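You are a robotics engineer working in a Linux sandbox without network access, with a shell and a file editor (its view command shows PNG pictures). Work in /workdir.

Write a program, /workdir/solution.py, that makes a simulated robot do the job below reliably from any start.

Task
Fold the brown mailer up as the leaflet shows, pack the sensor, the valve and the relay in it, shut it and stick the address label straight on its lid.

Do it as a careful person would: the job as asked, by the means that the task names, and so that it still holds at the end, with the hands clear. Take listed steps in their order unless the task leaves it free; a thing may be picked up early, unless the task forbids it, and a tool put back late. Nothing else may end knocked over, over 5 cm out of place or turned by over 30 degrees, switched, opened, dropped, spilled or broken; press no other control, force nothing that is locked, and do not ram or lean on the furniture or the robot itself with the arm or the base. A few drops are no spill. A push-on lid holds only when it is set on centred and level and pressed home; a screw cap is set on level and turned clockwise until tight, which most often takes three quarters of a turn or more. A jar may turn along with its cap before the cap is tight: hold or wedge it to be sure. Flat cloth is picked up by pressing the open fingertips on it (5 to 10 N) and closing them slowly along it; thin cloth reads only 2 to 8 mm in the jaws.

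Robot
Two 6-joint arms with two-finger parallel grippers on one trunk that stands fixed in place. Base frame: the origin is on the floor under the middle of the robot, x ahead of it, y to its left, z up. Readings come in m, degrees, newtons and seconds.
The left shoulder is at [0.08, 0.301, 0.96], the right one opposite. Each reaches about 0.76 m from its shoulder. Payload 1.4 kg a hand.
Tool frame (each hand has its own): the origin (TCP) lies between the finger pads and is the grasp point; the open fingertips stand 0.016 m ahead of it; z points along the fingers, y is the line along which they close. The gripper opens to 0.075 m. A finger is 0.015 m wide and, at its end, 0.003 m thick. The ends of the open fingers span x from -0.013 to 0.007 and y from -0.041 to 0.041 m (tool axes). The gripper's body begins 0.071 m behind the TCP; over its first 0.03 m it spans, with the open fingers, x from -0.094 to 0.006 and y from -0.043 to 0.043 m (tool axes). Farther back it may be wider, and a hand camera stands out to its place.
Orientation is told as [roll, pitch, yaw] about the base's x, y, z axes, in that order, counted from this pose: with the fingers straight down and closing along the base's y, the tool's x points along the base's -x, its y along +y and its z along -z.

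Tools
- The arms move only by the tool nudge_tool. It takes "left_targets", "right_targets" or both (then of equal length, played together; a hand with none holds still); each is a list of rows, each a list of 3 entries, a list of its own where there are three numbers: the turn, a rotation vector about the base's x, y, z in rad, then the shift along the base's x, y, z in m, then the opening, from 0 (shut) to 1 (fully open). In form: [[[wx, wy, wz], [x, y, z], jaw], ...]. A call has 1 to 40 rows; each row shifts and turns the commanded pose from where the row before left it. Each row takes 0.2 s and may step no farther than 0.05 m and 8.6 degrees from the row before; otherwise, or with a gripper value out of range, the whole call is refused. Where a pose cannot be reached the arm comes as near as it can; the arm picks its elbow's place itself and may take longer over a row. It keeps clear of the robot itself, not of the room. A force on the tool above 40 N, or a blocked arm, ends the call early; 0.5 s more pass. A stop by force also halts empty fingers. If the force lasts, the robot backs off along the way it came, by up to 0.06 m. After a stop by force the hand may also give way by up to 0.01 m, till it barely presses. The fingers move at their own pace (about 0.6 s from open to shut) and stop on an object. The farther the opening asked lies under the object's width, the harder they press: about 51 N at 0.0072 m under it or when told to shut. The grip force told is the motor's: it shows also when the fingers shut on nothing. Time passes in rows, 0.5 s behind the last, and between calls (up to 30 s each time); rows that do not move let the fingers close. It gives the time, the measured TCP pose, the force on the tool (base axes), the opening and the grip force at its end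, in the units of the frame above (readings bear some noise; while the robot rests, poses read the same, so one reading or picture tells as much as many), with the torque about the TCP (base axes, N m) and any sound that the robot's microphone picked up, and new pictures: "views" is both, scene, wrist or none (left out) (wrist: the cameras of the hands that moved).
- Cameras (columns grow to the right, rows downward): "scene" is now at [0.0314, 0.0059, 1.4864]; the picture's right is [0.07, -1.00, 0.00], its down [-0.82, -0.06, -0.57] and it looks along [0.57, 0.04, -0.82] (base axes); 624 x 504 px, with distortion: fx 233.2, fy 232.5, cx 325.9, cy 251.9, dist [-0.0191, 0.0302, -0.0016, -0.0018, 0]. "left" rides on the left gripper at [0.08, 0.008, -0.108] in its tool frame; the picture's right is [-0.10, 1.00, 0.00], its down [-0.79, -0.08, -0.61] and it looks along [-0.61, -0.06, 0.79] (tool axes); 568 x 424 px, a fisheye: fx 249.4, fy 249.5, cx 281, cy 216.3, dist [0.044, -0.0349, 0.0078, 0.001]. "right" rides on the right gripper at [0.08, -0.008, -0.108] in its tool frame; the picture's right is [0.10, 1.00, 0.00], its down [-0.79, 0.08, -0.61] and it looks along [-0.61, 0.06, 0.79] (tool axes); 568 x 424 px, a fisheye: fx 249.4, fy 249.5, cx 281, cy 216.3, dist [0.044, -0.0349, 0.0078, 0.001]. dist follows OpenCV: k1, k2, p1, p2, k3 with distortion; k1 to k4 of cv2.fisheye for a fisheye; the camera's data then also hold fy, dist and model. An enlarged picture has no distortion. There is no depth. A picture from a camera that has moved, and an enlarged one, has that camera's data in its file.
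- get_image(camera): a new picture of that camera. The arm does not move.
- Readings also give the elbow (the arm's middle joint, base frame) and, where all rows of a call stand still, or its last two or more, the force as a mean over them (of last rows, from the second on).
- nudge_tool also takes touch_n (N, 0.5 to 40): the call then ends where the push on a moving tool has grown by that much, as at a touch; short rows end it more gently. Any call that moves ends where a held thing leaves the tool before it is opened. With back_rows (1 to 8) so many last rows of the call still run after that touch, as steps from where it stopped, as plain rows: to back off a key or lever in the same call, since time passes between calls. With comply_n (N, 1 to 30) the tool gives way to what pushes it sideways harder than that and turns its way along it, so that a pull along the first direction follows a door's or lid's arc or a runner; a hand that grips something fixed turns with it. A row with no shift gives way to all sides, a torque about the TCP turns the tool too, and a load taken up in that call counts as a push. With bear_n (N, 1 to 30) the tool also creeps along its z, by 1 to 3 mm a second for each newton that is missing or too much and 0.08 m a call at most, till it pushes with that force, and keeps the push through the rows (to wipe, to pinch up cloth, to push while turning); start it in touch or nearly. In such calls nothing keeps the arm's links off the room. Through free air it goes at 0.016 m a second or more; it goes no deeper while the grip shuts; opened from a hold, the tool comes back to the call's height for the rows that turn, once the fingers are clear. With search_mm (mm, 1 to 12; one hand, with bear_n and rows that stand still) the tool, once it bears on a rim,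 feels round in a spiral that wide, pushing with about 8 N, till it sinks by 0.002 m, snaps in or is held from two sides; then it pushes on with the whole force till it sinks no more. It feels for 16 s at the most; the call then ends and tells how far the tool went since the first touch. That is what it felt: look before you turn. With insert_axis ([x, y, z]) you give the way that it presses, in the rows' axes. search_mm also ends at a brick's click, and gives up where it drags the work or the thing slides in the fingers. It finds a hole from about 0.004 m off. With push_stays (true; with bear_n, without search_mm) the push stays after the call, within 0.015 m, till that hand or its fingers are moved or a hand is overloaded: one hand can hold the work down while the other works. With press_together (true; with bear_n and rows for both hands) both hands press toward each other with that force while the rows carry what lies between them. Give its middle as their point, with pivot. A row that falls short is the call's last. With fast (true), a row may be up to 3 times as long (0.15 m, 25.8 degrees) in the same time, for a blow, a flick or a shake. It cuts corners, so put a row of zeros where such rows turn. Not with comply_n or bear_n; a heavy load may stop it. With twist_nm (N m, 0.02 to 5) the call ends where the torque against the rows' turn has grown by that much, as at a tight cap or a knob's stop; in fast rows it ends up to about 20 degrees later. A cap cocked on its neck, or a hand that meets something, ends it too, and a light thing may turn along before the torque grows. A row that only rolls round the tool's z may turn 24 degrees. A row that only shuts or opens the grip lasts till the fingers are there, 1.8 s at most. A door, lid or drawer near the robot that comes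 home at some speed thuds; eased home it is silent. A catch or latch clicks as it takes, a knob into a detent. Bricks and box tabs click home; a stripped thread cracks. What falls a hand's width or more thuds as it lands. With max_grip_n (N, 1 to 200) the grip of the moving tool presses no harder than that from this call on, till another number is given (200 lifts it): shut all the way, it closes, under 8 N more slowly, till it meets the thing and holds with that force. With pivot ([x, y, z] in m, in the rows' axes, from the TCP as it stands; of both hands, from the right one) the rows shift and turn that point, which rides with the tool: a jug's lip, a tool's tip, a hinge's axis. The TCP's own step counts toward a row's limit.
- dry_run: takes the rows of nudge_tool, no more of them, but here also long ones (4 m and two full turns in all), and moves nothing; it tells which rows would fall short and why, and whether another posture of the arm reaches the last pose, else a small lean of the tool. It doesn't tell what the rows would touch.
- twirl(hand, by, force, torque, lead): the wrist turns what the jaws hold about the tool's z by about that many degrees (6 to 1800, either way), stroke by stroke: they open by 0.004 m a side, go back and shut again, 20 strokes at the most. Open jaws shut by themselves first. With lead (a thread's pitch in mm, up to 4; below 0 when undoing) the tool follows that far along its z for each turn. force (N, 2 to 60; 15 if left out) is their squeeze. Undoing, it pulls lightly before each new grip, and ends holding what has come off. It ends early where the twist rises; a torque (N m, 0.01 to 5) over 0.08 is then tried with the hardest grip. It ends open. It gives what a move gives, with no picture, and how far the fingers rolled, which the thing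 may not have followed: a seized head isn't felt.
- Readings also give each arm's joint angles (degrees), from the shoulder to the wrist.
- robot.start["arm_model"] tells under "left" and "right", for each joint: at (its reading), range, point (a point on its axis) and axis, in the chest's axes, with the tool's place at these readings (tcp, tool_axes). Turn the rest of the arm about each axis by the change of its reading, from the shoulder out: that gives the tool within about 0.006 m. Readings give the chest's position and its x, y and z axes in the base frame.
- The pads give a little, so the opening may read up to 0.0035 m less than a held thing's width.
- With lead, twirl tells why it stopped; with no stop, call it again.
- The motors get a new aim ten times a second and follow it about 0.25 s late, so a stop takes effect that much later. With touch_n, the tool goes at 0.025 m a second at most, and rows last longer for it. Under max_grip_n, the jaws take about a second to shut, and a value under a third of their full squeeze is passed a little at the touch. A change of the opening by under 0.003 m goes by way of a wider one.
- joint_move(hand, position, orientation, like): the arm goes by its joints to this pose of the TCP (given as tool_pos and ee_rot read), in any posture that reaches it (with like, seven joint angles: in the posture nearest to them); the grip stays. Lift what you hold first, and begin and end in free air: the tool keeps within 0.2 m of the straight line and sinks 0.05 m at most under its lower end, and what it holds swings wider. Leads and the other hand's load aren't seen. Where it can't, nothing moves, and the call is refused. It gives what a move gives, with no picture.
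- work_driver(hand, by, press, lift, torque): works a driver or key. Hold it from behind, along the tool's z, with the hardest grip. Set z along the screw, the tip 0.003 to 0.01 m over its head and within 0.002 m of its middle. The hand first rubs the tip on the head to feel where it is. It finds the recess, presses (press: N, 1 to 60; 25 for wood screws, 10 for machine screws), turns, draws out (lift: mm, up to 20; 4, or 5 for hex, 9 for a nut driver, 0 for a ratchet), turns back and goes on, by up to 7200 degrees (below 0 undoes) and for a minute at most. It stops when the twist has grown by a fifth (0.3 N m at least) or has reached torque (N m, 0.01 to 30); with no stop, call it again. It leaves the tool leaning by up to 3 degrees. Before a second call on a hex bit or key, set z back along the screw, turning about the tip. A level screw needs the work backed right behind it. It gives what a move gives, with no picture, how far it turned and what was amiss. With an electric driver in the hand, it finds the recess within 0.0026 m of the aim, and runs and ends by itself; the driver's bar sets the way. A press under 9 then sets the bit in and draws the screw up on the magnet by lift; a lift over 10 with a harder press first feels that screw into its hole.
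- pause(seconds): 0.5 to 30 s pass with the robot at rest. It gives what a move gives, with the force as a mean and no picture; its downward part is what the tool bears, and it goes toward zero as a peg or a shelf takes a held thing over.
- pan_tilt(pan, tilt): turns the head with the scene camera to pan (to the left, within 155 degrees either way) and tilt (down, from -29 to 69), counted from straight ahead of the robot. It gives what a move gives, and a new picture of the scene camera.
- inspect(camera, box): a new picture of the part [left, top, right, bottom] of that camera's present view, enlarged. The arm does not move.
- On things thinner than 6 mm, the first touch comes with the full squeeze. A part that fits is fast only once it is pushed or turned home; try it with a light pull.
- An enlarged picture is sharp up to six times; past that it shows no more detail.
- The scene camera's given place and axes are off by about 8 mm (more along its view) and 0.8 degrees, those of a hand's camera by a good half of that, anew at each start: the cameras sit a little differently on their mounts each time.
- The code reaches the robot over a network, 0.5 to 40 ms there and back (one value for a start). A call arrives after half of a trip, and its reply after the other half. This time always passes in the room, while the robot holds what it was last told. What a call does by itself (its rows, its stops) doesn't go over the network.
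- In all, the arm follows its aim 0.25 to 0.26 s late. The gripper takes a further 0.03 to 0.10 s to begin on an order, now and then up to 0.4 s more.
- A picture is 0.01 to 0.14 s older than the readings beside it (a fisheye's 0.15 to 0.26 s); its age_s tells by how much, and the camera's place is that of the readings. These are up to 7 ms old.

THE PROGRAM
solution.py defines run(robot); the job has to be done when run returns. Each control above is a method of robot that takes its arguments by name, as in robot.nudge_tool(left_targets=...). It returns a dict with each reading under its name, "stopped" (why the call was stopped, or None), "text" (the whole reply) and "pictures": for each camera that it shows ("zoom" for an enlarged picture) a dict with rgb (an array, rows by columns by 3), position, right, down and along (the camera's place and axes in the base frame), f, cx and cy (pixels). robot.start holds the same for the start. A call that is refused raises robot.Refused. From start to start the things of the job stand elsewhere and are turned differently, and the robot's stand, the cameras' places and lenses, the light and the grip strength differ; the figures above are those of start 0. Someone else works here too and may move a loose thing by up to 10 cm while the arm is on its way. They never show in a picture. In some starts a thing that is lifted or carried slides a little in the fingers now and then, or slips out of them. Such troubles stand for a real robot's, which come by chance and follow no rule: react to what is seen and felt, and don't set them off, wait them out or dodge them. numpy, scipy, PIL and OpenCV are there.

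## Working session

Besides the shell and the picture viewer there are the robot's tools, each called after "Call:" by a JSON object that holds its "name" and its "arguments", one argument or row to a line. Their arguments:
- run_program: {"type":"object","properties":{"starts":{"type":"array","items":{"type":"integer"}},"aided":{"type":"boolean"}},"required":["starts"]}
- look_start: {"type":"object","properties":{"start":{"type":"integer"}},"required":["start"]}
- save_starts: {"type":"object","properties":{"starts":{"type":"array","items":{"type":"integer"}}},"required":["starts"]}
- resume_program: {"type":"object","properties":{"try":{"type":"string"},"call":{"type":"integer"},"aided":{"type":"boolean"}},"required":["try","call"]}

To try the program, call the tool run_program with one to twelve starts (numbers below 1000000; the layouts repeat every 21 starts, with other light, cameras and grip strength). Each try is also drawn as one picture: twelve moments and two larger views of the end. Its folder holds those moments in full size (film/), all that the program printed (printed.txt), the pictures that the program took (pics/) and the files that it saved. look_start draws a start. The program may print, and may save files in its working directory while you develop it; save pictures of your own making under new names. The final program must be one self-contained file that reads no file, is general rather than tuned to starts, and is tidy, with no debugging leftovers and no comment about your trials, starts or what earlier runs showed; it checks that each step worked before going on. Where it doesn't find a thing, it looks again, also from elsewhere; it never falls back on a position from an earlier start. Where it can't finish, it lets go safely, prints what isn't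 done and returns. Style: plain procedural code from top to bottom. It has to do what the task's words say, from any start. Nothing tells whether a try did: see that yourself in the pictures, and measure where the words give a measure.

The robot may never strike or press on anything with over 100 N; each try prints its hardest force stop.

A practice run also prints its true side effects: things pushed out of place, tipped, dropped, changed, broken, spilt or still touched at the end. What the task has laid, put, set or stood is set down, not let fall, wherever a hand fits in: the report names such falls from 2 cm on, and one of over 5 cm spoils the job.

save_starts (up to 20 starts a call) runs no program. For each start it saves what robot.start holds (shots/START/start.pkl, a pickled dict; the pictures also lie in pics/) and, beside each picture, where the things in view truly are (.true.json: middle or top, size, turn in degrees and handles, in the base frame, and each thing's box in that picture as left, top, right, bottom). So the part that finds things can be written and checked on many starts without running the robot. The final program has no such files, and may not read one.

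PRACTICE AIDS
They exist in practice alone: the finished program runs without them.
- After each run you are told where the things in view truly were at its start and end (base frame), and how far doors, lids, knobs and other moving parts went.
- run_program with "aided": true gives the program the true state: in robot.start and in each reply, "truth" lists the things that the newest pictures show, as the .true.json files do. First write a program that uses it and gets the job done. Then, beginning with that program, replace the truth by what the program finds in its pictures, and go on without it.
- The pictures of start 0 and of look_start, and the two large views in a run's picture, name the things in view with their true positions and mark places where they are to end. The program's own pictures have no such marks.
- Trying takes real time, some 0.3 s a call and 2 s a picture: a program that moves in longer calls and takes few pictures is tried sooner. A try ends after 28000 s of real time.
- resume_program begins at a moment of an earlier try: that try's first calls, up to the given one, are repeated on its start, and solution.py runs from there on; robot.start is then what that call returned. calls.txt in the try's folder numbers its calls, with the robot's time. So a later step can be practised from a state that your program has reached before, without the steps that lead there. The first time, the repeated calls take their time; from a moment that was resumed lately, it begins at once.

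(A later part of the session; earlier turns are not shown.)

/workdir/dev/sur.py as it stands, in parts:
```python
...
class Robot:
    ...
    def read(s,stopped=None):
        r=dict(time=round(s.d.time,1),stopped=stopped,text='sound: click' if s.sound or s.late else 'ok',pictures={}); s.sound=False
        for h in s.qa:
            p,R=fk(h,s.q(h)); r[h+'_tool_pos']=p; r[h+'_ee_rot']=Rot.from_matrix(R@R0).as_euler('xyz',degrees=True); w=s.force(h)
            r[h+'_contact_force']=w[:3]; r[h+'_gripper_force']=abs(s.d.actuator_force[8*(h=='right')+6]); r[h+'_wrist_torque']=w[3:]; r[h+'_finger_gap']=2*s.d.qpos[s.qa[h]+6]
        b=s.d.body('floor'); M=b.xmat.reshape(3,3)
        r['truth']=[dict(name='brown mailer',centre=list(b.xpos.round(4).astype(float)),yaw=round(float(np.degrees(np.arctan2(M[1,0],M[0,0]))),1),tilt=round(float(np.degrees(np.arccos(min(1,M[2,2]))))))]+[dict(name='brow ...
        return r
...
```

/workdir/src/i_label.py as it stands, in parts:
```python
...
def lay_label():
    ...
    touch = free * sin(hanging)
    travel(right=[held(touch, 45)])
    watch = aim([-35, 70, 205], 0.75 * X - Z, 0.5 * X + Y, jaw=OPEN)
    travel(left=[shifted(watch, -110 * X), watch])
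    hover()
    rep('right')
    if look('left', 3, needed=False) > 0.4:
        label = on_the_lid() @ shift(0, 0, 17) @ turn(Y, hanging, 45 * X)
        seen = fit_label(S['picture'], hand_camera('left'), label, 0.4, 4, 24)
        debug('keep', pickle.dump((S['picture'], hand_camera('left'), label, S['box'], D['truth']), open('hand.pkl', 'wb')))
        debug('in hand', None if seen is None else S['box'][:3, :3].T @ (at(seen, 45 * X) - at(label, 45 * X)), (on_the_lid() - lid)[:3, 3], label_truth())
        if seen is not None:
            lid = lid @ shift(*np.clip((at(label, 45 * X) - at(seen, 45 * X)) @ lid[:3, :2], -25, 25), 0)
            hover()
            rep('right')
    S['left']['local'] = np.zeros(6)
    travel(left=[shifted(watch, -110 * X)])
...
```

```bash
cd /workdir && cat src/j_job.py src/z_run.py && cat dev/final.py
```

```text
# ---------------------------------------------------------------- the job

def survey():
    travel(**{h: [aside(h)] for h in SIDE})
    calibrate(*find_mailer())
    S['view'] = picture('scene')
    look(moved=3, half=330)
    find_table()
    S['parts'] = {}
    find_parts(*PARTS)
    map_room(S['parts'].values())


def fold_back_ear(h):
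    name = 'back_ear' + LETTER[h]
    for _ in range(4):
        if fold(name) < 75:
            crease_back_ear(h)
            check(**{name: 30})
    require(fold(name) >= 75, 'a back ear does not stay up')


def fold_front_wall():
    if fold('front') < 6:
        start_front_crease()
        check(front=4)
        require(fold('front') > 5, 'the front wall does not stay off the table')
    for _ in range(2):
        if fold('front') < 60 or see_front_wall() < 82:
            crease_front()
            check(front=8, front_earL=15, front_earR=15)
            require(see_front_wall() > 30, 'the finger has missed the front wall')
    require(fold('front') > 72, 'the front wall does not stay up')


def fold_front_ears(*sides):
    for h in 2 * sides:
        if see_front_ear(h) < 85:
            crease_front_ear(h)
            check(front=3)
    require(min(map(see_front_ear, sides)) >= 82, 'a front ear does not stay in')


def first_hand():
    return 'right' if S['place'][1, 3] > 0 else 'left'


def raise_first_flap():
    h = first_hand()
    S['place'] = walls_pose(S['place'])
    if fold('outer' + LETTER[h]) <= 28:
        drag_box(S['place'], 1.3)
        crease_side(h)
        lift(**{h: OPEN, OTHER[h]: 36})
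        check(**{'outer' + LETTER[h]: 18})
    require(fold('outer' + LETTER[h]) > 28, 'a side flap does not stay up')
    fold_front_ears(OTHER[h])


def fold_side(first):
    h = first_hand() if first else OTHER[first_hand()]
    if fold('top' + LETTER[h]) == 0:
        if first:
            hold = raise_back(OTHER[h])
        else:
            hold = crease_side(h)
            look(moved=5, unsure={'outer' + LETTER[h]: 18}, needed=False)
            require(fold('outer' + LETTER[h]) > 28, 'a side flap does not stay up')
        S['clicks'] = 0
        roll_side(h, hold)
    check(10, back=4, lid=3)
    if S['clicks'] < 2 and not flap_shows(h):
        press_side(h)
        check(back=3, lid=3)
    require(not flap_shows(h), 'a side wall does not stay down')


def place_box():
    S['place'] = S['later']
    drag_box(S['place'])


def fold_wings():
    turn_wings()
    check(10, lid=4, wingL=15, wingR=15)
    require(min(fold('wingL'), fold('wingR')) > 35, 'a wing does not stay in')


def square_wings():
    for h in 2 * list(SIDE):
        if fold('wing' + LETTER[h]) < 83:
            flatten_wing(h)
            check(10, lid=4, wingL=12, wingR=12)
    require(min(fold('wingL'), fold('wingR')) >= 83, 'a wing does not stay square to the lid')


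def fold_tuck():
    hold = hold_rim()
    turn_tuck(hold)
    tip_lid(hold)
    check(12, back=3, lid=6, tuck=6)
    require(fold('tuck') > 35, 'the tuck flap does not stay bent')


def shut_lid():
    if 38 < lid_angle() < 68:
        raise_lid(hold_rim())
        check(12, lid=10, tuck=10, wingL=12, wingR=12)
    for angle in (52, 58):
        if lid_angle() < 16:
            square_wings()
            tip_lid(hold_rim(), angle)
            check(12, back=3, lid=6, tuck=6)
    require(lid_angle() > 12, 'the lid does not stay tipped')
    hold = hold_rim()
    if lid_angle() < 68:
        view_lid()
        tuck_in(hold)
    else:
        travel(left=[shifted(on_lid(lid_angle(), -10, 0, 66), [-20, 0, 60], jaw=66)])
    press_lid(hold)
    see_lid()
    require(lid_angle() > SHUT, 'the lid does not stay shut')


def square_box():
    if lid_angle() <= SHUT:
        shut_lid()
    squeeze_walls()
    see_lid()
    require(lid_angle() > SHUT, 'the lid has opened')


def stick_label():
    if not S['pinch'] and lid_angle() <= SHUT:
        shut_lid()
    if not S['pinch'] and label_on_lid() is None:
        take_label()
    if S['pinch']:
        lay_label()
    press_label()
    require(lid_angle() > SHUT, 'the lid has opened')


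def measure_label():
    label = label_on_lid()
    peek('end', c=(0, 0, 68), half=130); debug(label_truth())
    require(label is not None, 'the label is not to be seen on the lid')
    off = inv(on_the_lid()) @ label
    print('The label lies %.0f mm and %.1f degrees off its place.' % (np.linalg.norm(off[:2, 3]), abs(heading(off))))
    require(abs(off[0, 3]) < 14 and abs(heading(off)) < 5, 'the label does not lie straight on the lid')


# Each step: what it does, its function and arguments, and the folds that are unsure when it has failed.
STEPS = (('finding the things', survey, [], []),
         ('placing the blank', place_blank, [], []),
         ('the left back ear', fold_back_ear, ['left'], ['back_earL']),
         ('the front wall', fold_front_wall, [], ['front', 'front_earL', 'front_earR']),
         ('the right back ear', fold_back_ear, ['right'], ['back_earR']),
         ('the front ears', fold_front_ears, ['left', 'right'], []),
         ('the first side flap', raise_first_flap, [], ['outerL', 'outerR']),
         ('the first side wall', fold_side, [True], ['back']),
         ('the second side wall', fold_side, [False], ['back']),
         ('placing the box', place_box, [], []),
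         *[('packing the ' + name, pack, [name], []) for name in SLOTS],
         ('placing the packed box', place_box, [], []),
         ('the wings', fold_wings, [], ['lid', 'wingL', 'wingR']),
         ('squaring the wings', square_wings, [], ['wingL', 'wingR']),
         ('the tuck flap', fold_tuck, [], ['lid', 'tuck']),
         ('shutting the lid', shut_lid, [], []),
         ('squaring the box', square_box, [], []),
         ('sticking the label on', stick_label, [], []),
         ('a straight label', measure_label, [], []))


def withdraw():
    """Puts a carried part back, lets go of the card and parks the hands; the label stays between the fingers."""
    for h in SIDE:
        S[h].update(trim=np.zeros(6), local=np.zeros(6))
        S[h]['way'] = way(tool_pose(h))
    if S['carried'] and gap(S['carried'][0]) > 10:
        h, part, slant = S['carried']
        move(step=15, **{h: [shifted(S[h]['way'], max(0, 100 - where(h)[2]) * Z), gripping(part, slant, 90)]})
        lower(h, part, slant)
    ways = {}
    for h in SIDE:
        w = {**S[h]['way'], 'jaw': 0 if h == 'right' and S['pinch'] else min(gap(h) + 18, OPEN)}
        up = np.clip(220 - where(h)[2], 0, 120)
        ways[h] = [w] * 3 + [backed(w, up / 4), shifted(backed(w, up / 4), [-up / 3 * SIDE[h], 0, up])]
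    move(step=15, **ways)
    travel(**{h: [parked(h) | {'jaw': None}] for h in SIDE})


def look_anew(unsure):
    """Finds the mailer and its unsure folds again, and brings it back to its place."""
    if fold('lid') > 15 and not unsure:
        choose(dict(lid=10, tuck=10), *[dict(lid=lid + 90 - fold('back'), tuck=tuck) for lid, tuck in ((18, 55), (52, 55), (90, 85))])
        see_lid()
    elif 'back' in unsure and fold('topL') + fold('topR') == 0:
        park()
        choose(dict(floor=8, back=15), dict(floor=0), dict(floor=22, back=22))
    elif S['place'] is not None:
        check(15, **dict.fromkeys(unsure, 35))
        if apart(S['box'], S['place']) > 45 and fold('front') > 70:
            drag_box(S['place'])
        elif apart(S['box'], S['place']) > 45 and S['folds']:
            slide_to(station(S['place']), 1)


def attempt(step, arguments, unsure):
    """Does a step, four times at the most; tells whether it worked."""
    for again in (False, True, True, True):
        try:
            if again:
                withdraw()
                look_anew(unsure)
            step(*arguments)
            return True
        except Exception as trouble:
            debug(traceback.format_exc())
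            print('Trouble:', trouble)
    return False


def run(robot):
    begin(robot)
    for number, (_, *step) in enumerate(STEPS):
        if not attempt(*step):
            print('Not done:', ', '.join(what for what, *_ in STEPS[number:]))
            try:
                withdraw()
            except Exception as trouble:
                print('The hands are not clear:', trouble)
            return
    print('The mailer is folded, packed, shut and labelled.')
"Builds the final solution.py from src, without the debugging calls."
import ast,glob,re,sys
src=''.join(open(f).read() for f in sorted(glob.glob('/workdir/src/[a-z]_*.py')))
DROP={'debug','peek','rep','checkpoint'}
lines=src.split('\n'); tree=ast.parse(src); cut={}
def isdrop(n): return isinstance(n,ast.Expr) and isinstance(n.value,ast.Call) and isinstance(n.value.func,ast.Name) and n.value.func.id in DROP
stmts=[n for n in ast.walk(tree) if isinstance(n,ast.stmt)]
for n in stmts:
    if isdrop(n):
        same=[m for m in stmts if m.lineno==n.lineno and not isdrop(m)]
        assert not same,lines[n.lineno-1]
        for l in range(n.lineno,n.end_lineno+1): cut[l-1]=1
out='\n'.join(l for i,l in enumerate(lines) if i not in cut)
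out=re.sub(r'\n{4,}','\n\n\n',out).rstrip()+'\n'
out=open('/workdir/dev/head.txt').read()+out
tree=ast.parse(out)
names=[n.id for n in ast.walk(tree) if isinstance(n,ast.Name) and isinstance(n.ctx,ast.Load)]
for n in tree.body:
    t=[n.name] if isinstance(n,(ast.FunctionDef,ast.ClassDef)) else [x.id for a in n.targets for x in ast.walk(a) if isinstance(x,ast.Name)] if isinstance(n,ast.Assign) else []
    for x in t:
        if x not in names and x!='run': print('unused',x)
for w in ('truth','traceback','debug','peek','open(','pickle'):
    if w in out: print('LEFT:',w)
long=[i+1 for i,l in enumerate(out.split('\n')) if len(l)>140]
print(len(out.split('\n')),'lines; long:',long)
open(sys.argv[1] if len(sys.argv)>1 else '/workdir/solution.py','w').write(out)
```

```bash
cd /workdir && sed -i "s/hand_camera('left'), label, 0.4, 4, 24)/hand_camera('left'), label, 0.4, 7, 24)/" src/i_label.py && python3 dev/final.py && cp solution.py scratch/final_082.py && rm -rf scratch/src_082 && cp -r src scratch/src_082 && python3 -c "import ast;ast.parse(open('solution.py').read())" && python3 -c "
import solution" && df -h /workdir | tail -1
```

```text
2401 lines; long: []
/dev/vda        252G   10G   72G  13% /
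```

Call:
{"name": "run_program", "arguments": {
  "starts": [294,297,298,300,304,309,310,296,312,303,306,314]
}}

```text
start 294: the program ran to its end; ended at 913 s after 474 calls; force stops 0; side effects: none; picture: runs/082_start294/film.png
truly, at the start (base frame, m): brown mailer middle [0.409, 0.076, 0.741], turned -54.0 degrees; sensor middle [0.376, 0.499, 0.748], turned 24.0 degrees; brown mailer inside top [0.413, 0.078, 0.743], turned -54.0 degrees; valve middle [0.571, 0.357, 0.749], turned 37.0 degrees; relay middle [0.295, 0.419, 0.75], turned 100.0 degrees; address label middle [0.511, -0.193, 0.815], turned -111.0 degrees; brown mailer left inner wall middle [0.293, 0.235, 0.741], turned to 0.0 degrees (shut 90.0, open 0.0); brown mailer left wall top middle [0.314, 0.207, 0.741], turned to 0.0 degrees (shut 90.0, open 0.0); brown mailer left back ear middle [0.413, 0.223, 0.741], turned to 0.0 degrees (shut 90.0, open 0.0); brown mailer left outer wall middle [0.335, 0.178, 0.741], turned to -0.0 degrees (shut 90.0, open 0.0); brown mailer left lid wing middle [0.493, 0.269, 0.741], turned to 0.0 degrees (shut 90.0, open 0.0); brown mailer left front ear middle [0.268, 0.116, 0.741], turned to -0.0 degrees (shut 90.0, open 0.0); brown mailer back wall middle [0.483, 0.13, 0.741], turned to -0.0 degrees (shut 90.0, open 0.0); brown mailer lid middle [0.556, 0.183, 0.741], turned to -0.0 degrees (shut 90.0, open 0.0); label feeder middle [0.546, -0.206, 0.777], turned -111.0 degrees; brown mailer tuck flap middle [0.625, 0.234, 0.741], turned to -0.0 degrees (shut 90.0, open 0.0)
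truly, at the end (base frame, m): brown mailer middle [0.385, -0.013, 0.741], turned -100.0 degrees; address label middle [0.383, -0.035, 0.807], turned -98.0 degrees; brown mailer right wall top middle [0.37, -0.102, 0.807], turned to 88.2 degrees (shut 90.0, open 0.0); brown mailer right outer wall middle [0.37, -0.106, 0.774], turned to 89.6 degrees (shut 90.0, open 0.0); brown mailer left wall top middle [0.4, 0.076, 0.806], turned to 91.7 degrees (shut 90.0, open 0.0); brown mailer right inner wall middle [0.371, -0.099, 0.775], turned to 91.2 degrees (shut 90.0, open 0.0); brown mailer right lid wing middle [0.374, -0.094, 0.781], turned to 91.1 degrees (shut 90.0, open 0.0); brown mailer left outer wall middle [0.401, 0.079, 0.774], turned to 89.6 degrees (shut 90.0, open 0.0); brown mailer left inner wall middle [0.4, 0.072, 0.774], turned to 87.7 degrees (shut 90.0, open 0.0); brown mailer left lid wing middle [0.402, 0.067, 0.781], turned to 89.0 degrees (shut 90.0, open 0.0); label feeder middle [0.547, -0.206, 0.777], turned -111.0 degrees; brown mailer front wall middle [0.328, -0.004, 0.774], turned to 91.1 degrees (shut 90.0, open 0.0); brown mailer tuck flap middle [0.331, -0.004, 0.775], turned to 87.4 degrees (shut 90.0, open 0.0); brown mailer lid middle [0.388, -0.014, 0.805], turned to 92.2 degrees (shut 90.0, open 0.0)
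truly, parts that move: brown mailer left inner wall turns from 90 (shut) to 0 (open) degrees: 0 at the start, 0 to 113.4 on the way, 87.7 at the end; brown mailer left wall top turns from 90 (shut) to 0 (open) degrees: 0 at the start, 0 to 92.4 on the way, 91.7 at the end; brown mailer left back ear turns from 90 (shut) to 0 (open) degrees: 0 at the start, 0 to 172 on the way, 89.5 at the end; brown mailer left outer wall turns from 90 (shut) to 0 (open) degrees: -0 at the start, -0 to 90.4 on the way, 89.6 at the end; brown mailer left lid wing turns from 90 (shut) to 0 (open) degrees: 0 at the start, 0 to 172 on the way, 89 at the end; brown mailer left front ear turns from 90 (shut) to 0 (open) degrees: -0 at the start, -78.8 to 172 on the way, 89.5 at the end; brown mailer back wall turns from 90 (shut) to 0 (open) degrees: -0 at the start, -0.1 to 91.2 on the way, 88.9 at the end; brown mailer lid turns from 90 (shut) to 0 (open) degrees: -0 at the start, -25.3 to 95.4 on the way, 92.2 at the end
The label lies 4 mm and 1.5 degrees off its place.
The mailer is folded, packed, shut and labelled.

start 297: the program ran to its end; ended at 1047 s after 546 calls; force stops 0; side effects: none; picture: runs/082_start297/film.png
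truly, at the start (base frame, m): brown mailer middle [0.54, -0.035, 0.742], turned 41.0 degrees; sensor middle [0.515, 0.316, 0.748], turned 94.0 degrees; brown mailer inside top [0.537, -0.032, 0.743], turned 41.0 degrees; valve middle [0.604, 0.206, 0.749], turned 36.0 degrees; relay middle [0.438, 0.277, 0.75], turned 106.0 degrees; address label middle [0.356, -0.446, 0.815], turned -78.0 degrees; brown mailer tuck flap middle [0.366, 0.168, 0.742], turned to 0.0 degrees (shut 90.0, open 0.0); brown mailer lid middle [0.422, 0.103, 0.742], turned to 0.0 degrees (shut 90.0, open 0.0); brown mailer left inner wall middle [0.39, -0.163, 0.742], turned to 0.0 degrees (shut 90.0, open 0.0); brown mailer left wall top middle [0.417, -0.14, 0.741], turned to 0.0 degrees (shut 90.0, open 0.0); brown mailer left back ear middle [0.393, -0.042, 0.742], turned to -0.0 degrees (shut 90.0, open 0.0); brown mailer right lid wing middle [0.502, 0.172, 0.742], turned to -0.0 degrees (shut 90.0, open 0.0); brown mailer left lid wing middle [0.341, 0.034, 0.742], turned to 0.1 degrees (shut 90.0, open 0.0); brown mailer left outer wall middle [0.444, -0.117, 0.742], turned to -0.0 degrees (shut 90.0, open 0.0); brown mailer back wall middle [0.48, 0.034, 0.742], turned to -0.0 degrees (shut 90.0, open 0.0); brown mailer left front ear middle [0.51, -0.179, 0.742], turned to -0.0 degrees (shut 90.0, open 0.0)
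truly, at the end (base frame, m): brown mailer middle [0.404, -0.096, 0.741], turned -95.0 degrees; address label middle [0.401, -0.117, 0.807], turned -94.0 degrees; label feeder middle [0.392, -0.438, 0.777], turned -78.0 degrees; brown mailer right wall top middle [0.396, -0.186, 0.807], turned to 88.3 degrees (shut 90.0, open 0.0); brown mailer right outer wall middle [0.396, -0.19, 0.774], turned to 89.6 degrees (shut 90.0, open 0.0); brown mailer right inner wall middle [0.396, -0.182, 0.775], turned to 91.1 degrees (shut 90.0, open 0.0); brown mailer right lid wing middle [0.401, -0.178, 0.781], turned to 90.1 degrees (shut 90.0, open 0.0); brown mailer right back ear middle [0.43, -0.189, 0.774], turned to 89.5 degrees (shut 90.0, open 0.0); brown mailer lid middle [0.408, -0.097, 0.805], turned to 93.9 degrees (shut 90.0, open 0.0); brown mailer tuck flap middle [0.35, -0.092, 0.775], turned to 85.4 degrees (shut 90.0, open 0.0); brown mailer front wall middle [0.346, -0.091, 0.774], turned to 91.1 degrees (shut 90.0, open 0.0); brown mailer back wall middle [0.464, -0.102, 0.774], turned to 87.2 degrees (shut 90.0, open 0.0); brown mailer left wall top middle [0.412, -0.007, 0.806], turned to 94.1 degrees (shut 90.0, open 0.0); brown mailer left lid wing middle [0.415, -0.015, 0.781], turned to 89.2 degrees (shut 90.0, open 0.0); brown mailer left inner wall middle [0.411, -0.01, 0.774], turned to 85.2 degrees (shut 90.0, open 0.0); brown mailer left outer wall middle [0.412, -0.003, 0.774], turned to 89.6 degrees (shut 90.0, open 0.0)
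truly, parts that move: brown mailer tuck flap turns from 90 (shut) to 0 (open) degrees: 0 at the start, 0 to 117.8 on the way, 85.4 at the end; brown mailer lid turns from 90 (shut) to 0 (open) degrees: 0 at the start, -23.5 to 97 on the way, 93.9 at the end; brown mailer left inner wall turns from 90 (shut) to 0 (open) degrees: 0 at the start, 0 to 110.6 on the way, 85.2 at the end; brown mailer left wall top turns from 90 (shut) to 0 (open) degrees: 0 at the start, 0 to 99.2 on the way, 94.1 at the end; brown mailer left back ear turns from 90 (shut) to 0 (open) degrees: -0 at the start, -0 to 172 on the way, 89.7 at the end; brown mailer right lid wing turns from 90 (shut) to 0 (open) degrees: -0 at the start, -0 to 172 on the way, 90.1 at the end; brown mailer left lid wing turns from 90 (shut) to 0 (open) degrees: 0.1 at the start, 0.1 to 172 on the way, 89.2 at the end; brown mailer left outer wall turns from 90 (shut) to 0 (open) degrees: -0 at the start, -0 to 90.5 on the way, 89.6 at the end
The label lies 50 mm and 1.2 degrees off its place.
The mailer is folded, packed, shut and labelled.

start 298: the program ran to its end; ended at 989 s after 531 calls; force stops 0; side effects: none; picture: runs/082_start298/film.png
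truly, at the start (base frame, m): brown mailer middle [0.434, -0.101, 0.741], turned -83.0 degrees; sensor middle [0.366, 0.317, 0.748], turned -36.0 degrees; brown mailer inside top [0.437, -0.1, 0.743], turned -83.0 degrees; valve middle [0.311, 0.195, 0.749], turned -79.0 degrees; relay middle [0.608, 0.121, 0.75], turned 1.0 degrees; address label middle [0.576, -0.438, 0.815], turned -63.0 degrees; brown mailer front wall middle [0.343, -0.112, 0.741], turned to 0.0 degrees (shut 90.0, open 0.0); brown mailer right front ear middle [0.359, -0.227, 0.741], turned to -0.0 degrees (shut 90.0, open 0.0); brown mailer left inner wall middle [0.409, 0.095, 0.741], turned to 0.0 degrees (shut 90.0, open 0.0); brown mailer left front ear middle [0.329, 0.003, 0.741], turned to -0.0 degrees (shut 90.0, open 0.0); brown mailer left wall top middle [0.413, 0.06, 0.741], turned to 0.0 degrees (shut 90.0, open 0.0); brown mailer left outer wall middle [0.418, 0.024, 0.741], turned to -0.0 degrees (shut 90.0, open 0.0); brown mailer right outer wall middle [0.449, -0.226, 0.741], turned to -0.0 degrees (shut 90.0, open 0.0); brown mailer right wall top middle [0.454, -0.261, 0.741], turned to 0.0 degrees (shut 90.0, open 0.0); brown mailer right inner wall middle [0.458, -0.296, 0.741], turned to 0.0 degrees (shut 90.0, open 0.0); brown mailer back wall middle [0.524, -0.089, 0.741], turned to -0.0 degrees (shut 90.0, open 0.0)
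truly, at the end (base frame, m): brown mailer middle [0.376, -0.038, 0.741], turned -93.0 degrees; address label middle [0.379, -0.063, 0.806], turned -92.0 degrees; brown mailer right wall top middle [0.372, -0.128, 0.806], turned to 94.5 degrees (shut 90.0, open 0.0); brown mailer right outer wall middle [0.372, -0.132, 0.774], turned to 89.6 degrees (shut 90.0, open 0.0); brown mailer right inner wall middle [0.372, -0.125, 0.774], turned to 84.8 degrees (shut 90.0, open 0.0); brown mailer right lid wing middle [0.377, -0.12, 0.78], turned to 91.1 degrees (shut 90.0, open 0.0); brown mailer right back ear middle [0.406, -0.13, 0.773], turned to 89.5 degrees (shut 90.0, open 0.0); brown mailer left wall top middle [0.381, 0.052, 0.807], turned to 89.4 degrees (shut 90.0, open 0.0); brown mailer left outer wall middle [0.381, 0.055, 0.774], turned to 89.6 degrees (shut 90.0, open 0.0); brown mailer left inner wall middle [0.38, 0.048, 0.775], turned to 90.0 degrees (shut 90.0, open 0.0); brown mailer left lid wing middle [0.384, 0.044, 0.78], turned to 89.4 degrees (shut 90.0, open 0.0); brown mailer left back ear middle [0.414, 0.05, 0.773], turned to 89.5 degrees (shut 90.0, open 0.0); label feeder middle [0.61, -0.42, 0.777], turned -62.0 degrees; brown mailer lid middle [0.38, -0.038, 0.804], turned to 94.1 degrees (shut 90.0, open 0.0); brown mailer front wall middle [0.318, -0.036, 0.774], turned to 91.1 degrees (shut 90.0, open 0.0); brown mailer tuck flap middle [0.322, -0.036, 0.773], turned to 85.3 degrees (shut 90.0, open 0.0)
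truly, parts that move: brown mailer front wall turns from 90 (shut) to 0 (open) degrees: 0 at the start, 0 to 161.3 on the way, 91.1 at the end; brown mailer right front ear turns from 90 (shut) to 0 (open) degrees: -0 at the start, -78 to 172 on the way, 89.5 at the end; brown mailer left inner wall turns from 90 (shut) to 0 (open) degrees: 0 at the start, -0.6 to 112.1 on the way, 90 at the end; brown mailer left front ear turns from 90 (shut) to 0 (open) degrees: -0 at the start, -78 to 172 on the way, 89.5 at the end; brown mailer left wall top turns from 90 (shut) to 0 (open) degrees: 0 at the start, -0.5 to 98.7 on the way, 89.4 at the end; brown mailer left outer wall turns from 90 (shut) to 0 (open) degrees: -0 at the start, -0 to 90.4 on the way, 89.6 at the end; brown mailer right outer wall turns from 90 (shut) to 0 (open) degrees: -0 at the start, -0 to 90.4 on the way, 89.6 at the end; brown mailer right wall top turns from 90 (shut) to 0 (open) degrees: 0 at the start, 0 to 95 on the way, 94.5 at the end
The label lies 7 mm and 0.2 degrees off its place.
The mailer is folded, packed, shut and labelled.

start 300: the program ran to its end; ended at 1095 s after 572 calls; force stops 0; side effects: none; picture: runs/082_start300/film.png
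truly, at the start (base frame, m): brown mailer middle [0.448, -0.119, 0.741], turned 51.0 degrees; sensor middle [0.36, 0.202, 0.748], turned 98.0 degrees; brown mailer inside top [0.445, -0.116, 0.743], turned 51.0 degrees; valve middle [0.519, 0.158, 0.749], turned 111.0 degrees; relay middle [0.578, 0.236, 0.75], turned -174.0 degrees; address label middle [0.571, -0.378, 0.815], turned -83.0 degrees; brown mailer left outer wall middle [0.368, -0.216, 0.741], turned to -0.0 degrees (shut 90.0, open 0.0); brown mailer left back ear middle [0.305, -0.152, 0.741], turned to 0.0 degrees (shut 90.0, open 0.0); brown mailer left wall top middle [0.345, -0.244, 0.741], turned to 0.0 degrees (shut 90.0, open 0.0); brown mailer left inner wall middle [0.323, -0.271, 0.741], turned to 0.0 degrees (shut 90.0, open 0.0); brown mailer left front ear middle [0.444, -0.266, 0.741], turned to -0.0 degrees (shut 90.0, open 0.0); brown mailer back wall middle [0.377, -0.061, 0.741], turned to -0.0 degrees (shut 90.0, open 0.0); brown mailer left lid wing middle [0.24, -0.086, 0.741], turned to 0.0 degrees (shut 90.0, open 0.0); brown mailer front wall middle [0.519, -0.177, 0.741], turned to 0.0 degrees (shut 90.0, open 0.0); brown mailer lid middle [0.307, -0.004, 0.741], turned to -0.0 degrees (shut 90.0, open 0.0); brown mailer right back ear middle [0.452, 0.028, 0.741], turned to 0.0 degrees (shut 90.0, open 0.0)
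truly, at the end (base frame, m): brown mailer middle [0.4, -0.024, 0.741], turned -92.0 degrees; address label middle [0.398, -0.045, 0.806], turned -92.0 degrees; brown mailer right wall top middle [0.397, -0.114, 0.807], turned to 87.7 degrees (shut 90.0, open 0.0); brown mailer right outer wall middle [0.397, -0.118, 0.774], turned to 89.6 degrees (shut 90.0, open 0.0); brown mailer right inner wall middle [0.397, -0.11, 0.775], turned to 91.6 degrees (shut 90.0, open 0.0); brown mailer right lid wing middle [0.402, -0.106, 0.78], turned to 91.2 degrees (shut 90.0, open 0.0); brown mailer right back ear middle [0.431, -0.115, 0.774], turned to 89.5 degrees (shut 90.0, open 0.0); label feeder middle [0.608, -0.373, 0.777], turned -83.0 degrees; brown mailer left wall top middle [0.404, 0.066, 0.807], turned to 86.3 degrees (shut 90.0, open 0.0); brown mailer left outer wall middle [0.404, 0.069, 0.774], turned to 89.6 degrees (shut 90.0, open 0.0); brown mailer left inner wall middle [0.404, 0.062, 0.775], turned to 93.1 degrees (shut 90.0, open 0.0); brown mailer front wall middle [0.342, -0.022, 0.774], turned to 91.1 degrees (shut 90.0, open 0.0); brown mailer lid middle [0.405, -0.024, 0.804], turned to 94.6 degrees (shut 90.0, open 0.0); brown mailer left lid wing middle [0.408, 0.058, 0.78], turned to 90.4 degrees (shut 90.0, open 0.0); brown mailer tuck flap middle [0.346, -0.022, 0.773], turned to 84.7 degrees (shut 90.0, open 0.0); brown mailer left back ear middle [0.438, 0.065, 0.774], turned to 89.5 degrees (shut 90.0, open 0.0)
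truly, parts that move: brown mailer left outer wall turns from 90 (shut) to 0 (open) degrees: -0 at the start, -0 to 90.4 on the way, 89.6 at the end; brown mailer left back ear turns from 90 (shut) to 0 (open) degrees: 0 at the start, 0 to 172 on the way, 89.5 at the end; brown mailer left wall top turns from 90 (shut) to 0 (open) degrees: 0 at the start, -0.1 to 95.4 on the way, 86.3 at the end; brown mailer left inner wall turns from 90 (shut) to 0 (open) degrees: 0 at the start, 0 to 111.8 on the way, 93.1 at the end; brown mailer left front ear turns from 90 (shut) to 0 (open) degrees: -0 at the start, -76.9 to 172 on the way, 89.5 at the end; brown mailer back wall turns from 90 (shut) to 0 (open) degrees: -0 at the start, -0.6 to 91.2 on the way, 87.6 at the end; brown mailer left lid wing turns from 90 (shut) to 0 (open) degrees: 0 at the start, 0 to 172 on the way, 90.4 at the end; brown mailer front wall turns from 90 (shut) to 0 (open) degrees: 0 at the start, 0 to 161.2 on the way, 91.1 at the end
The label lies 4 mm and 0.4 degrees off its place.
The mailer is folded, packed, shut and labelled.

start 304: the program ran to its end; ended at 1079 s after 568 calls; force stops 0; side effects: none; picture: runs/082_start304/film.png
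truly, at the start (base frame, m): brown mailer middle [0.495, 0.05, 0.741], turned 144.0 degrees; sensor middle [0.477, 0.463, 0.748], turned -39.0 degrees; brown mailer inside top [0.493, 0.046, 0.743], turned 144.0 degrees; valve middle [0.413, 0.331, 0.749], turned 20.0 degrees; relay middle [0.593, 0.321, 0.75], turned 124.0 degrees; address label middle [0.558, -0.38, 0.815], turned -82.0 degrees; brown mailer right inner wall middle [0.335, 0.165, 0.741], turned to -0.0 degrees (shut 90.0, open 0.0); brown mailer right lid wing middle [0.302, -0.036, 0.741], turned to -0.0 degrees (shut 90.0, open 0.0); brown mailer lid middle [0.389, -0.098, 0.741], turned to -0.0 degrees (shut 90.0, open 0.0); brown mailer tuck flap middle [0.338, -0.167, 0.741], turned to -0.0 degrees (shut 90.0, open 0.0); brown mailer right wall top middle [0.364, 0.144, 0.741], turned to -0.0 degrees (shut 90.0, open 0.0); brown mailer right outer wall middle [0.393, 0.123, 0.741], turned to -0.0 degrees (shut 90.0, open 0.0); brown mailer right front ear middle [0.454, 0.191, 0.741], turned to -0.0 degrees (shut 90.0, open 0.0); brown mailer back wall middle [0.441, -0.025, 0.741], turned to -0.0 degrees (shut 90.0, open 0.0); brown mailer right back ear middle [0.348, 0.045, 0.741], turned to -0.0 degrees (shut 90.0, open 0.0); brown mailer left lid wing middle [0.474, -0.16, 0.741], turned to 0.0 degrees (shut 90.0, open 0.0)
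truly, at the end (base frame, m): brown mailer middle [0.41, 0.005, 0.741], turned -92.0 degrees; address label middle [0.407, -0.019, 0.806], turned -91.0 degrees; brown mailer left wall top middle [0.413, 0.095, 0.806], turned to 93.1 degrees (shut 90.0, open 0.0); brown mailer right wall top middle [0.407, -0.085, 0.807], turned to 88.1 degrees (shut 90.0, open 0.0); label feeder middle [0.595, -0.375, 0.777], turned -82.0 degrees; brown mailer left outer wall middle [0.413, 0.099, 0.774], turned to 89.6 degrees (shut 90.0, open 0.0); brown mailer right outer wall middle [0.407, -0.088, 0.774], turned to 89.6 degrees (shut 90.0, open 0.0); brown mailer left inner wall middle [0.413, 0.092, 0.774], turned to 86.2 degrees (shut 90.0, open 0.0); brown mailer left lid wing middle [0.416, 0.087, 0.78], turned to 89.1 degrees (shut 90.0, open 0.0); brown mailer right inner wall middle [0.407, -0.081, 0.775], turned to 91.2 degrees (shut 90.0, open 0.0); brown mailer right lid wing middle [0.411, -0.076, 0.78], turned to 91.7 degrees (shut 90.0, open 0.0); brown mailer front wall middle [0.351, 0.007, 0.774], turned to 90.3 degrees (shut 90.0, open 0.0); brown mailer tuck flap middle [0.355, 0.007, 0.773], turned to 86.0 degrees (shut 90.0, open 0.0); brown mailer lid middle [0.413, 0.005, 0.804], turned to 93.4 degrees (shut 90.0, open 0.0)
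truly, parts that move: brown mailer right inner wall turns from 90 (shut) to 0 (open) degrees: -0 at the start, -0 to 109.4 on the way, 91.2 at the end; brown mailer right lid wing turns from 90 (shut) to 0 (open) degrees: -0 at the start, -0 to 172 on the way, 91.7 at the end; brown mailer lid turns from 90 (shut) to 0 (open) degrees: -0 at the start, -23.5 to 97.6 on the way, 93.4 at the end; brown mailer tuck flap turns from 90 (shut) to 0 (open) degrees: -0 at the start, -0 to 115.3 on the way, 86 at the end; brown mailer right wall top turns from 90 (shut) to 0 (open) degrees: -0 at the start, -0.1 to 98.7 on the way, 88.1 at the end; brown mailer right outer wall turns from 90 (shut) to 0 (open) degrees: -0 at the start, -0 to 90.4 on the way, 89.6 at the end; brown mailer right front ear turns from 90 (shut) to 0 (open) degrees: -0 at the start, -78.3 to 172 on the way, 89.5 at the end; brown mailer back wall turns from 90 (shut) to 0 (open) degrees: -0 at the start, -0.3 to 91.2 on the way, 88.9 at the end
The label lies 8 mm and 0.4 degrees off its place.
The mailer is folded, packed, shut and labelled.

start 309: the program ran to its end; ended at 713 s after 448 calls; force stops 0; side effects: none; picture: runs/082_start309/film.png
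truly, at the start (base frame, m): brown mailer middle [0.411, -0.156, 0.741], turned -68.0 degrees; sensor middle [0.393, 0.136, 0.748], turned 171.0 degrees; brown mailer inside top [0.414, -0.154, 0.743], turned -68.0 degrees; valve middle [0.575, 0.208, 0.749], turned 137.0 degrees; relay middle [0.764, 0.19, 0.75], turned 121.0 degrees; address label middle [0.589, -0.462, 0.815], turned -63.0 degrees; brown mailer front wall middle [0.326, -0.189, 0.741], turned to 0.0 degrees (shut 90.0, open 0.0); brown mailer right front ear middle [0.369, -0.297, 0.741], turned to -0.0 degrees (shut 90.0, open 0.0); brown mailer left front ear middle [0.284, -0.081, 0.741], turned to -0.0 degrees (shut 90.0, open 0.0); brown mailer right outer wall middle [0.457, -0.273, 0.741], turned to -0.0 degrees (shut 90.0, open 0.0); brown mailer left outer wall middle [0.364, -0.038, 0.741], turned to -0.0 degrees (shut 90.0, open 0.0); brown mailer back wall middle [0.496, -0.122, 0.741], turned to -0.0 degrees (shut 90.0, open 0.0); brown mailer right wall top middle [0.47, -0.306, 0.741], turned to 0.0 degrees (shut 90.0, open 0.0); brown mailer left wall top middle [0.351, -0.005, 0.741], turned to 0.0 degrees (shut 90.0, open 0.0); brown mailer right back ear middle [0.537, -0.231, 0.741], turned to 0.0 degrees (shut 90.0, open 0.0); brown mailer left back ear middle [0.452, -0.014, 0.741], turned to 0.0 degrees (shut 90.0, open 0.0)
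truly, at the end (base frame, m): brown mailer middle [0.425, -0.029, 0.741], turned -90.0 degrees; sensor middle [0.446, 0.349, 0.748], turned -179.0 degrees; brown mailer inside top [0.429, -0.029, 0.743], turned -90.0 degrees; valve middle [0.429, 0.023, 0.752], turned 179.0 degrees; relay middle [0.43, -0.082, 0.753], turned 179.0 degrees; address label middle [0.589, -0.462, 0.815], turned -63.0 degrees; brown mailer right wall top middle [0.426, -0.119, 0.807], turned to 88.5 degrees (shut 90.0, open 0.0); brown mailer right lid wing middle [0.498, -0.134, 0.864], turned to 0.1 degrees (shut 90.0, open 0.0); brown mailer right outer wall middle [0.426, -0.122, 0.774], turned to 89.6 degrees (shut 90.0, open 0.0); brown mailer right inner wall middle [0.426, -0.115, 0.775], turned to 90.9 degrees (shut 90.0, open 0.0); brown mailer right back ear middle [0.462, -0.119, 0.775], turned to 89.5 degrees (shut 90.0, open 0.0); label feeder middle [0.623, -0.444, 0.777], turned -63.0 degrees; brown mailer left wall top middle [0.425, 0.062, 0.807], turned to 87.8 degrees (shut 90.0, open 0.0); brown mailer left lid wing middle [0.497, 0.078, 0.864], turned to 0.2 degrees (shut 90.0, open 0.0); brown mailer left outer wall middle [0.425, 0.065, 0.774], turned to 89.6 degrees (shut 90.0, open 0.0); brown mailer left inner wall middle [0.425, 0.058, 0.775], turned to 91.5 degrees (shut 90.0, open 0.0)
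truly, parts that move: brown mailer front wall turns from 90 (shut) to 0 (open) degrees: 0 at the start, 0 to 161.7 on the way, 90.8 at the end; brown mailer right front ear turns from 90 (shut) to 0 (open) degrees: -0 at the start, -78.8 to 172 on the way, 89.5 at the end; brown mailer left front ear turns from 90 (shut) to 0 (open) degrees: -0 at the start, -78.8 to 172 on the way, 89.5 at the end; brown mailer right outer wall turns from 90 (shut) to 0 (open) degrees: -0 at the start, -0 to 90.4 on the way, 89.6 at the end; brown mailer left outer wall turns from 90 (shut) to 0 (open) degrees: -0 at the start, -0 to 90.4 on the way, 89.6 at the end; brown mailer back wall turns from 90 (shut) to 0 (open) degrees: -0 at the start, -0.2 to 87.4 on the way, 84.1 at the end; brown mailer right wall top turns from 90 (shut) to 0 (open) degrees: 0 at the start, 0 to 90.1 on the way, 88.5 at the end; brown mailer left wall top turns from 90 (shut) to 0 (open) degrees: 0 at the start, 0 to 98.8 on the way, 87.8 at the end
Trouble: the sensor is not to be seen
Trouble: the sensor is not to be seen
Trouble: the sensor is not to be seen
Trouble: the sensor is not to be seen
Not done: packing the sensor, placing the packed box, the wings, squaring the wings, the tuck flap, shutting the lid, squaring the box, sticking the label on, a straight label

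start 310: the program ran to its end; ended at 968 s after 522 calls; force stops 0; side effects: none; picture: runs/082_start310/film.png
truly, at the start (base frame, m): brown mailer middle [0.309, 0.081, 0.741], turned -77.0 degrees; sensor middle [0.476, 0.338, 0.748], turned -85.0 degrees; brown mailer inside top [0.313, 0.082, 0.743], turned -77.0 degrees; valve middle [0.293, 0.368, 0.749], turned 66.0 degrees; relay middle [0.398, 0.353, 0.75], turned -64.0 degrees; address label middle [0.533, -0.23, 0.815], turned -115.0 degrees; brown mailer front wall middle [0.221, 0.06, 0.741], turned to 0.0 degrees (shut 90.0, open 0.0); brown mailer right front ear middle [0.249, -0.053, 0.741], turned to -0.0 degrees (shut 90.0, open 0.0); brown mailer right outer wall middle [0.339, -0.042, 0.741], turned to -0.0 degrees (shut 90.0, open 0.0); brown mailer right wall top middle [0.347, -0.076, 0.741], turned to 0.0 degrees (shut 90.0, open 0.0); brown mailer left inner wall middle [0.263, 0.273, 0.741], turned to 0.0 degrees (shut 90.0, open 0.0); brown mailer left wall top middle [0.272, 0.238, 0.741], turned to 0.0 degrees (shut 90.0, open 0.0); brown mailer left outer wall middle [0.28, 0.204, 0.741], turned to -0.0 degrees (shut 90.0, open 0.0); brown mailer right inner wall middle [0.355, -0.111, 0.741], turned to 0.0 degrees (shut 90.0, open 0.0); brown mailer back wall middle [0.398, 0.102, 0.741], turned to -0.0 degrees (shut 90.0, open 0.0); brown mailer right back ear middle [0.424, -0.011, 0.741], turned to 0.0 degrees (shut 90.0, open 0.0)
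truly, at the end (base frame, m): brown mailer middle [0.407, -0.015, 0.741], turned -89.0 degrees; address label middle [0.414, -0.033, 0.806], turned -87.0 degrees; brown mailer right wall top middle [0.409, -0.105, 0.807], turned to 87.6 degrees (shut 90.0, open 0.0); brown mailer left wall top middle [0.405, 0.075, 0.807], turned to 89.1 degrees (shut 90.0, open 0.0); brown mailer right outer wall middle [0.409, -0.108, 0.774], turned to 89.6 degrees (shut 90.0, open 0.0); brown mailer right inner wall middle [0.409, -0.101, 0.775], turned to 91.7 degrees (shut 90.0, open 0.0); brown mailer right lid wing middle [0.415, -0.097, 0.78], turned to 90.3 degrees (shut 90.0, open 0.0); label feeder middle [0.567, -0.246, 0.777], turned -115.0 degrees; brown mailer left outer wall middle [0.405, 0.079, 0.774], turned to 89.6 degrees (shut 90.0, open 0.0); brown mailer left inner wall middle [0.405, 0.071, 0.775], turned to 90.2 degrees (shut 90.0, open 0.0); brown mailer right back ear middle [0.444, -0.104, 0.774], turned to 89.5 degrees (shut 90.0, open 0.0); brown mailer left back ear middle [0.44, 0.076, 0.774], turned to 89.6 degrees (shut 90.0, open 0.0); brown mailer front wall middle [0.349, -0.016, 0.774], turned to 91.1 degrees (shut 90.0, open 0.0); brown mailer tuck flap middle [0.354, -0.016, 0.773], turned to 83.1 degrees (shut 90.0, open 0.0); brown mailer lid middle [0.413, -0.015, 0.804], turned to 96.1 degrees (shut 90.0, open 0.0)
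truly, parts that move: brown mailer front wall turns from 90 (shut) to 0 (open) degrees: 0 at the start, 0 to 162.1 on the way, 91.1 at the end; brown mailer right front ear turns from 90 (shut) to 0 (open) degrees: -0 at the start, -78.8 to 172 on the way, 89.5 at the end; brown mailer right outer wall turns from 90 (shut) to 0 (open) degrees: -0 at the start, -0 to 90.4 on the way, 89.6 at the end; brown mailer right wall top turns from 90 (shut) to 0 (open) degrees: 0 at the start, 0 to 98.8 on the way, 87.6 at the end; brown mailer left inner wall turns from 90 (shut) to 0 (open) degrees: 0 at the start, 0 to 104.2 on the way, 90.2 at the end; brown mailer left wall top turns from 90 (shut) to 0 (open) degrees: 0 at the start, 0 to 91.3 on the way, 89.1 at the end; brown mailer left outer wall turns from 90 (shut) to 0 (open) degrees: -0 at the start, -0 to 90.4 on the way, 89.6 at the end; brown mailer right inner wall turns from 90 (shut) to 0 (open) degrees: 0 at the start, 0 to 113.8 on the way, 91.7 at the end
The label lies 3 mm and 1.4 degrees off its place.
The mailer is folded, packed, shut and labelled.

start 296: the program ran to its end; ended at 1010 s after 538 calls; force stops 1, the hardest at 40 N; side effects: none; picture: runs/082_start296/film.png
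truly, at the start (base frame, m): brown mailer middle [0.354, 0.08, 0.741], turned -106.0 degrees; sensor middle [0.54, 0.234, 0.748], turned 23.0 degrees; brown mailer inside top [0.358, 0.079, 0.743], turned -106.0 degrees; valve middle [0.318, 0.438, 0.749], turned -50.0 degrees; relay middle [0.483, 0.371, 0.75], turned -16.0 degrees; address label middle [0.435, -0.265, 0.815], turned -116.0 degrees; label feeder middle [0.469, -0.281, 0.777], turned -116.0 degrees; brown mailer left front ear middle [0.3, 0.217, 0.741], turned to -0.0 degrees (shut 90.0, open 0.0); brown mailer left wall top middle [0.399, 0.236, 0.741], turned to 0.0 degrees (shut 90.0, open 0.0); brown mailer left inner wall middle [0.409, 0.27, 0.741], turned to 0.0 degrees (shut 90.0, open 0.0); brown mailer left outer wall middle [0.389, 0.201, 0.741], turned to -0.0 degrees (shut 90.0, open 0.0); brown mailer front wall middle [0.267, 0.105, 0.741], turned to 0.0 degrees (shut 90.0, open 0.0); brown mailer left back ear middle [0.473, 0.167, 0.741], turned to 0.0 degrees (shut 90.0, open 0.0); brown mailer right inner wall middle [0.3, -0.109, 0.741], turned to 0.0 degrees (shut 90.0, open 0.0); brown mailer back wall middle [0.442, 0.055, 0.741], turned to -0.0 degrees (shut 90.0, open 0.0); brown mailer right wall top middle [0.31, -0.075, 0.741], turned to 0.0 degrees (shut 90.0, open 0.0)
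truly, at the end (base frame, m): brown mailer middle [0.417, 0.014, 0.741], turned -89.0 degrees; address label middle [0.418, -0.004, 0.806], turned -89.0 degrees; label feeder middle [0.469, -0.281, 0.777], turned -116.0 degrees; brown mailer left wall top middle [0.415, 0.104, 0.807], turned to 86.1 degrees (shut 90.0, open 0.0); brown mailer left outer wall middle [0.415, 0.107, 0.774], turned to 89.6 degrees (shut 90.0, open 0.0); brown mailer left inner wall middle [0.415, 0.1, 0.775], turned to 93.2 degrees (shut 90.0, open 0.0); brown mailer right wall top middle [0.42, -0.076, 0.807], turned to 88.1 degrees (shut 90.0, open 0.0); brown mailer left lid wing middle [0.418, 0.095, 0.78], turned to 91.6 degrees (shut 90.0, open 0.0); brown mailer right outer wall middle [0.42, -0.08, 0.774], turned to 89.6 degrees (shut 90.0, open 0.0); brown mailer right inner wall middle [0.42, -0.072, 0.775], turned to 91.3 degrees (shut 90.0, open 0.0); brown mailer right lid wing middle [0.423, -0.067, 0.78], turned to 92.4 degrees (shut 90.0, open 0.0); brown mailer front wall middle [0.359, 0.012, 0.774], turned to 90.5 degrees (shut 90.0, open 0.0); brown mailer tuck flap middle [0.362, 0.013, 0.773], turned to 86.1 degrees (shut 90.0, open 0.0); brown mailer lid middle [0.42, 0.014, 0.804], turned to 93.3 degrees (shut 90.0, open 0.0)
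truly, parts that move: brown mailer left front ear turns from 90 (shut) to 0 (open) degrees: -0 at the start, -78.8 to 172 on the way, 89.5 at the end; brown mailer left wall top turns from 90 (shut) to 0 (open) degrees: 0 at the start, 0 to 90.8 on the way, 86.1 at the end; brown mailer left inner wall turns from 90 (shut) to 0 (open) degrees: 0 at the start, 0 to 108.2 on the way, 93.2 at the end; brown mailer left outer wall turns from 90 (shut) to 0 (open) degrees: -0 at the start, -0 to 90.4 on the way, 89.6 at the end; brown mailer front wall turns from 90 (shut) to 0 (open) degrees: 0 at the start, 0 to 162 on the way, 90.5 at the end; brown mailer left back ear turns from 90 (shut) to 0 (open) degrees: 0 at the start, 0 to 172 on the way, 89.5 at the end; brown mailer right inner wall turns from 90 (shut) to 0 (open) degrees: 0 at the start, 0 to 109.8 on the way, 91.3 at the end; brown mailer back wall turns from 90 (shut) to 0 (open) degrees: -0 at the start, -1.1 to 91.1 on the way, 89 at the end
The label lies 1 mm and 0.6 degrees off its place.
The mailer is folded, packed, shut and labelled.

start 312: the program ran to its end; ended at 956 s after 499 calls; force stops 0; side effects: none; picture: runs/082_start312/film.png
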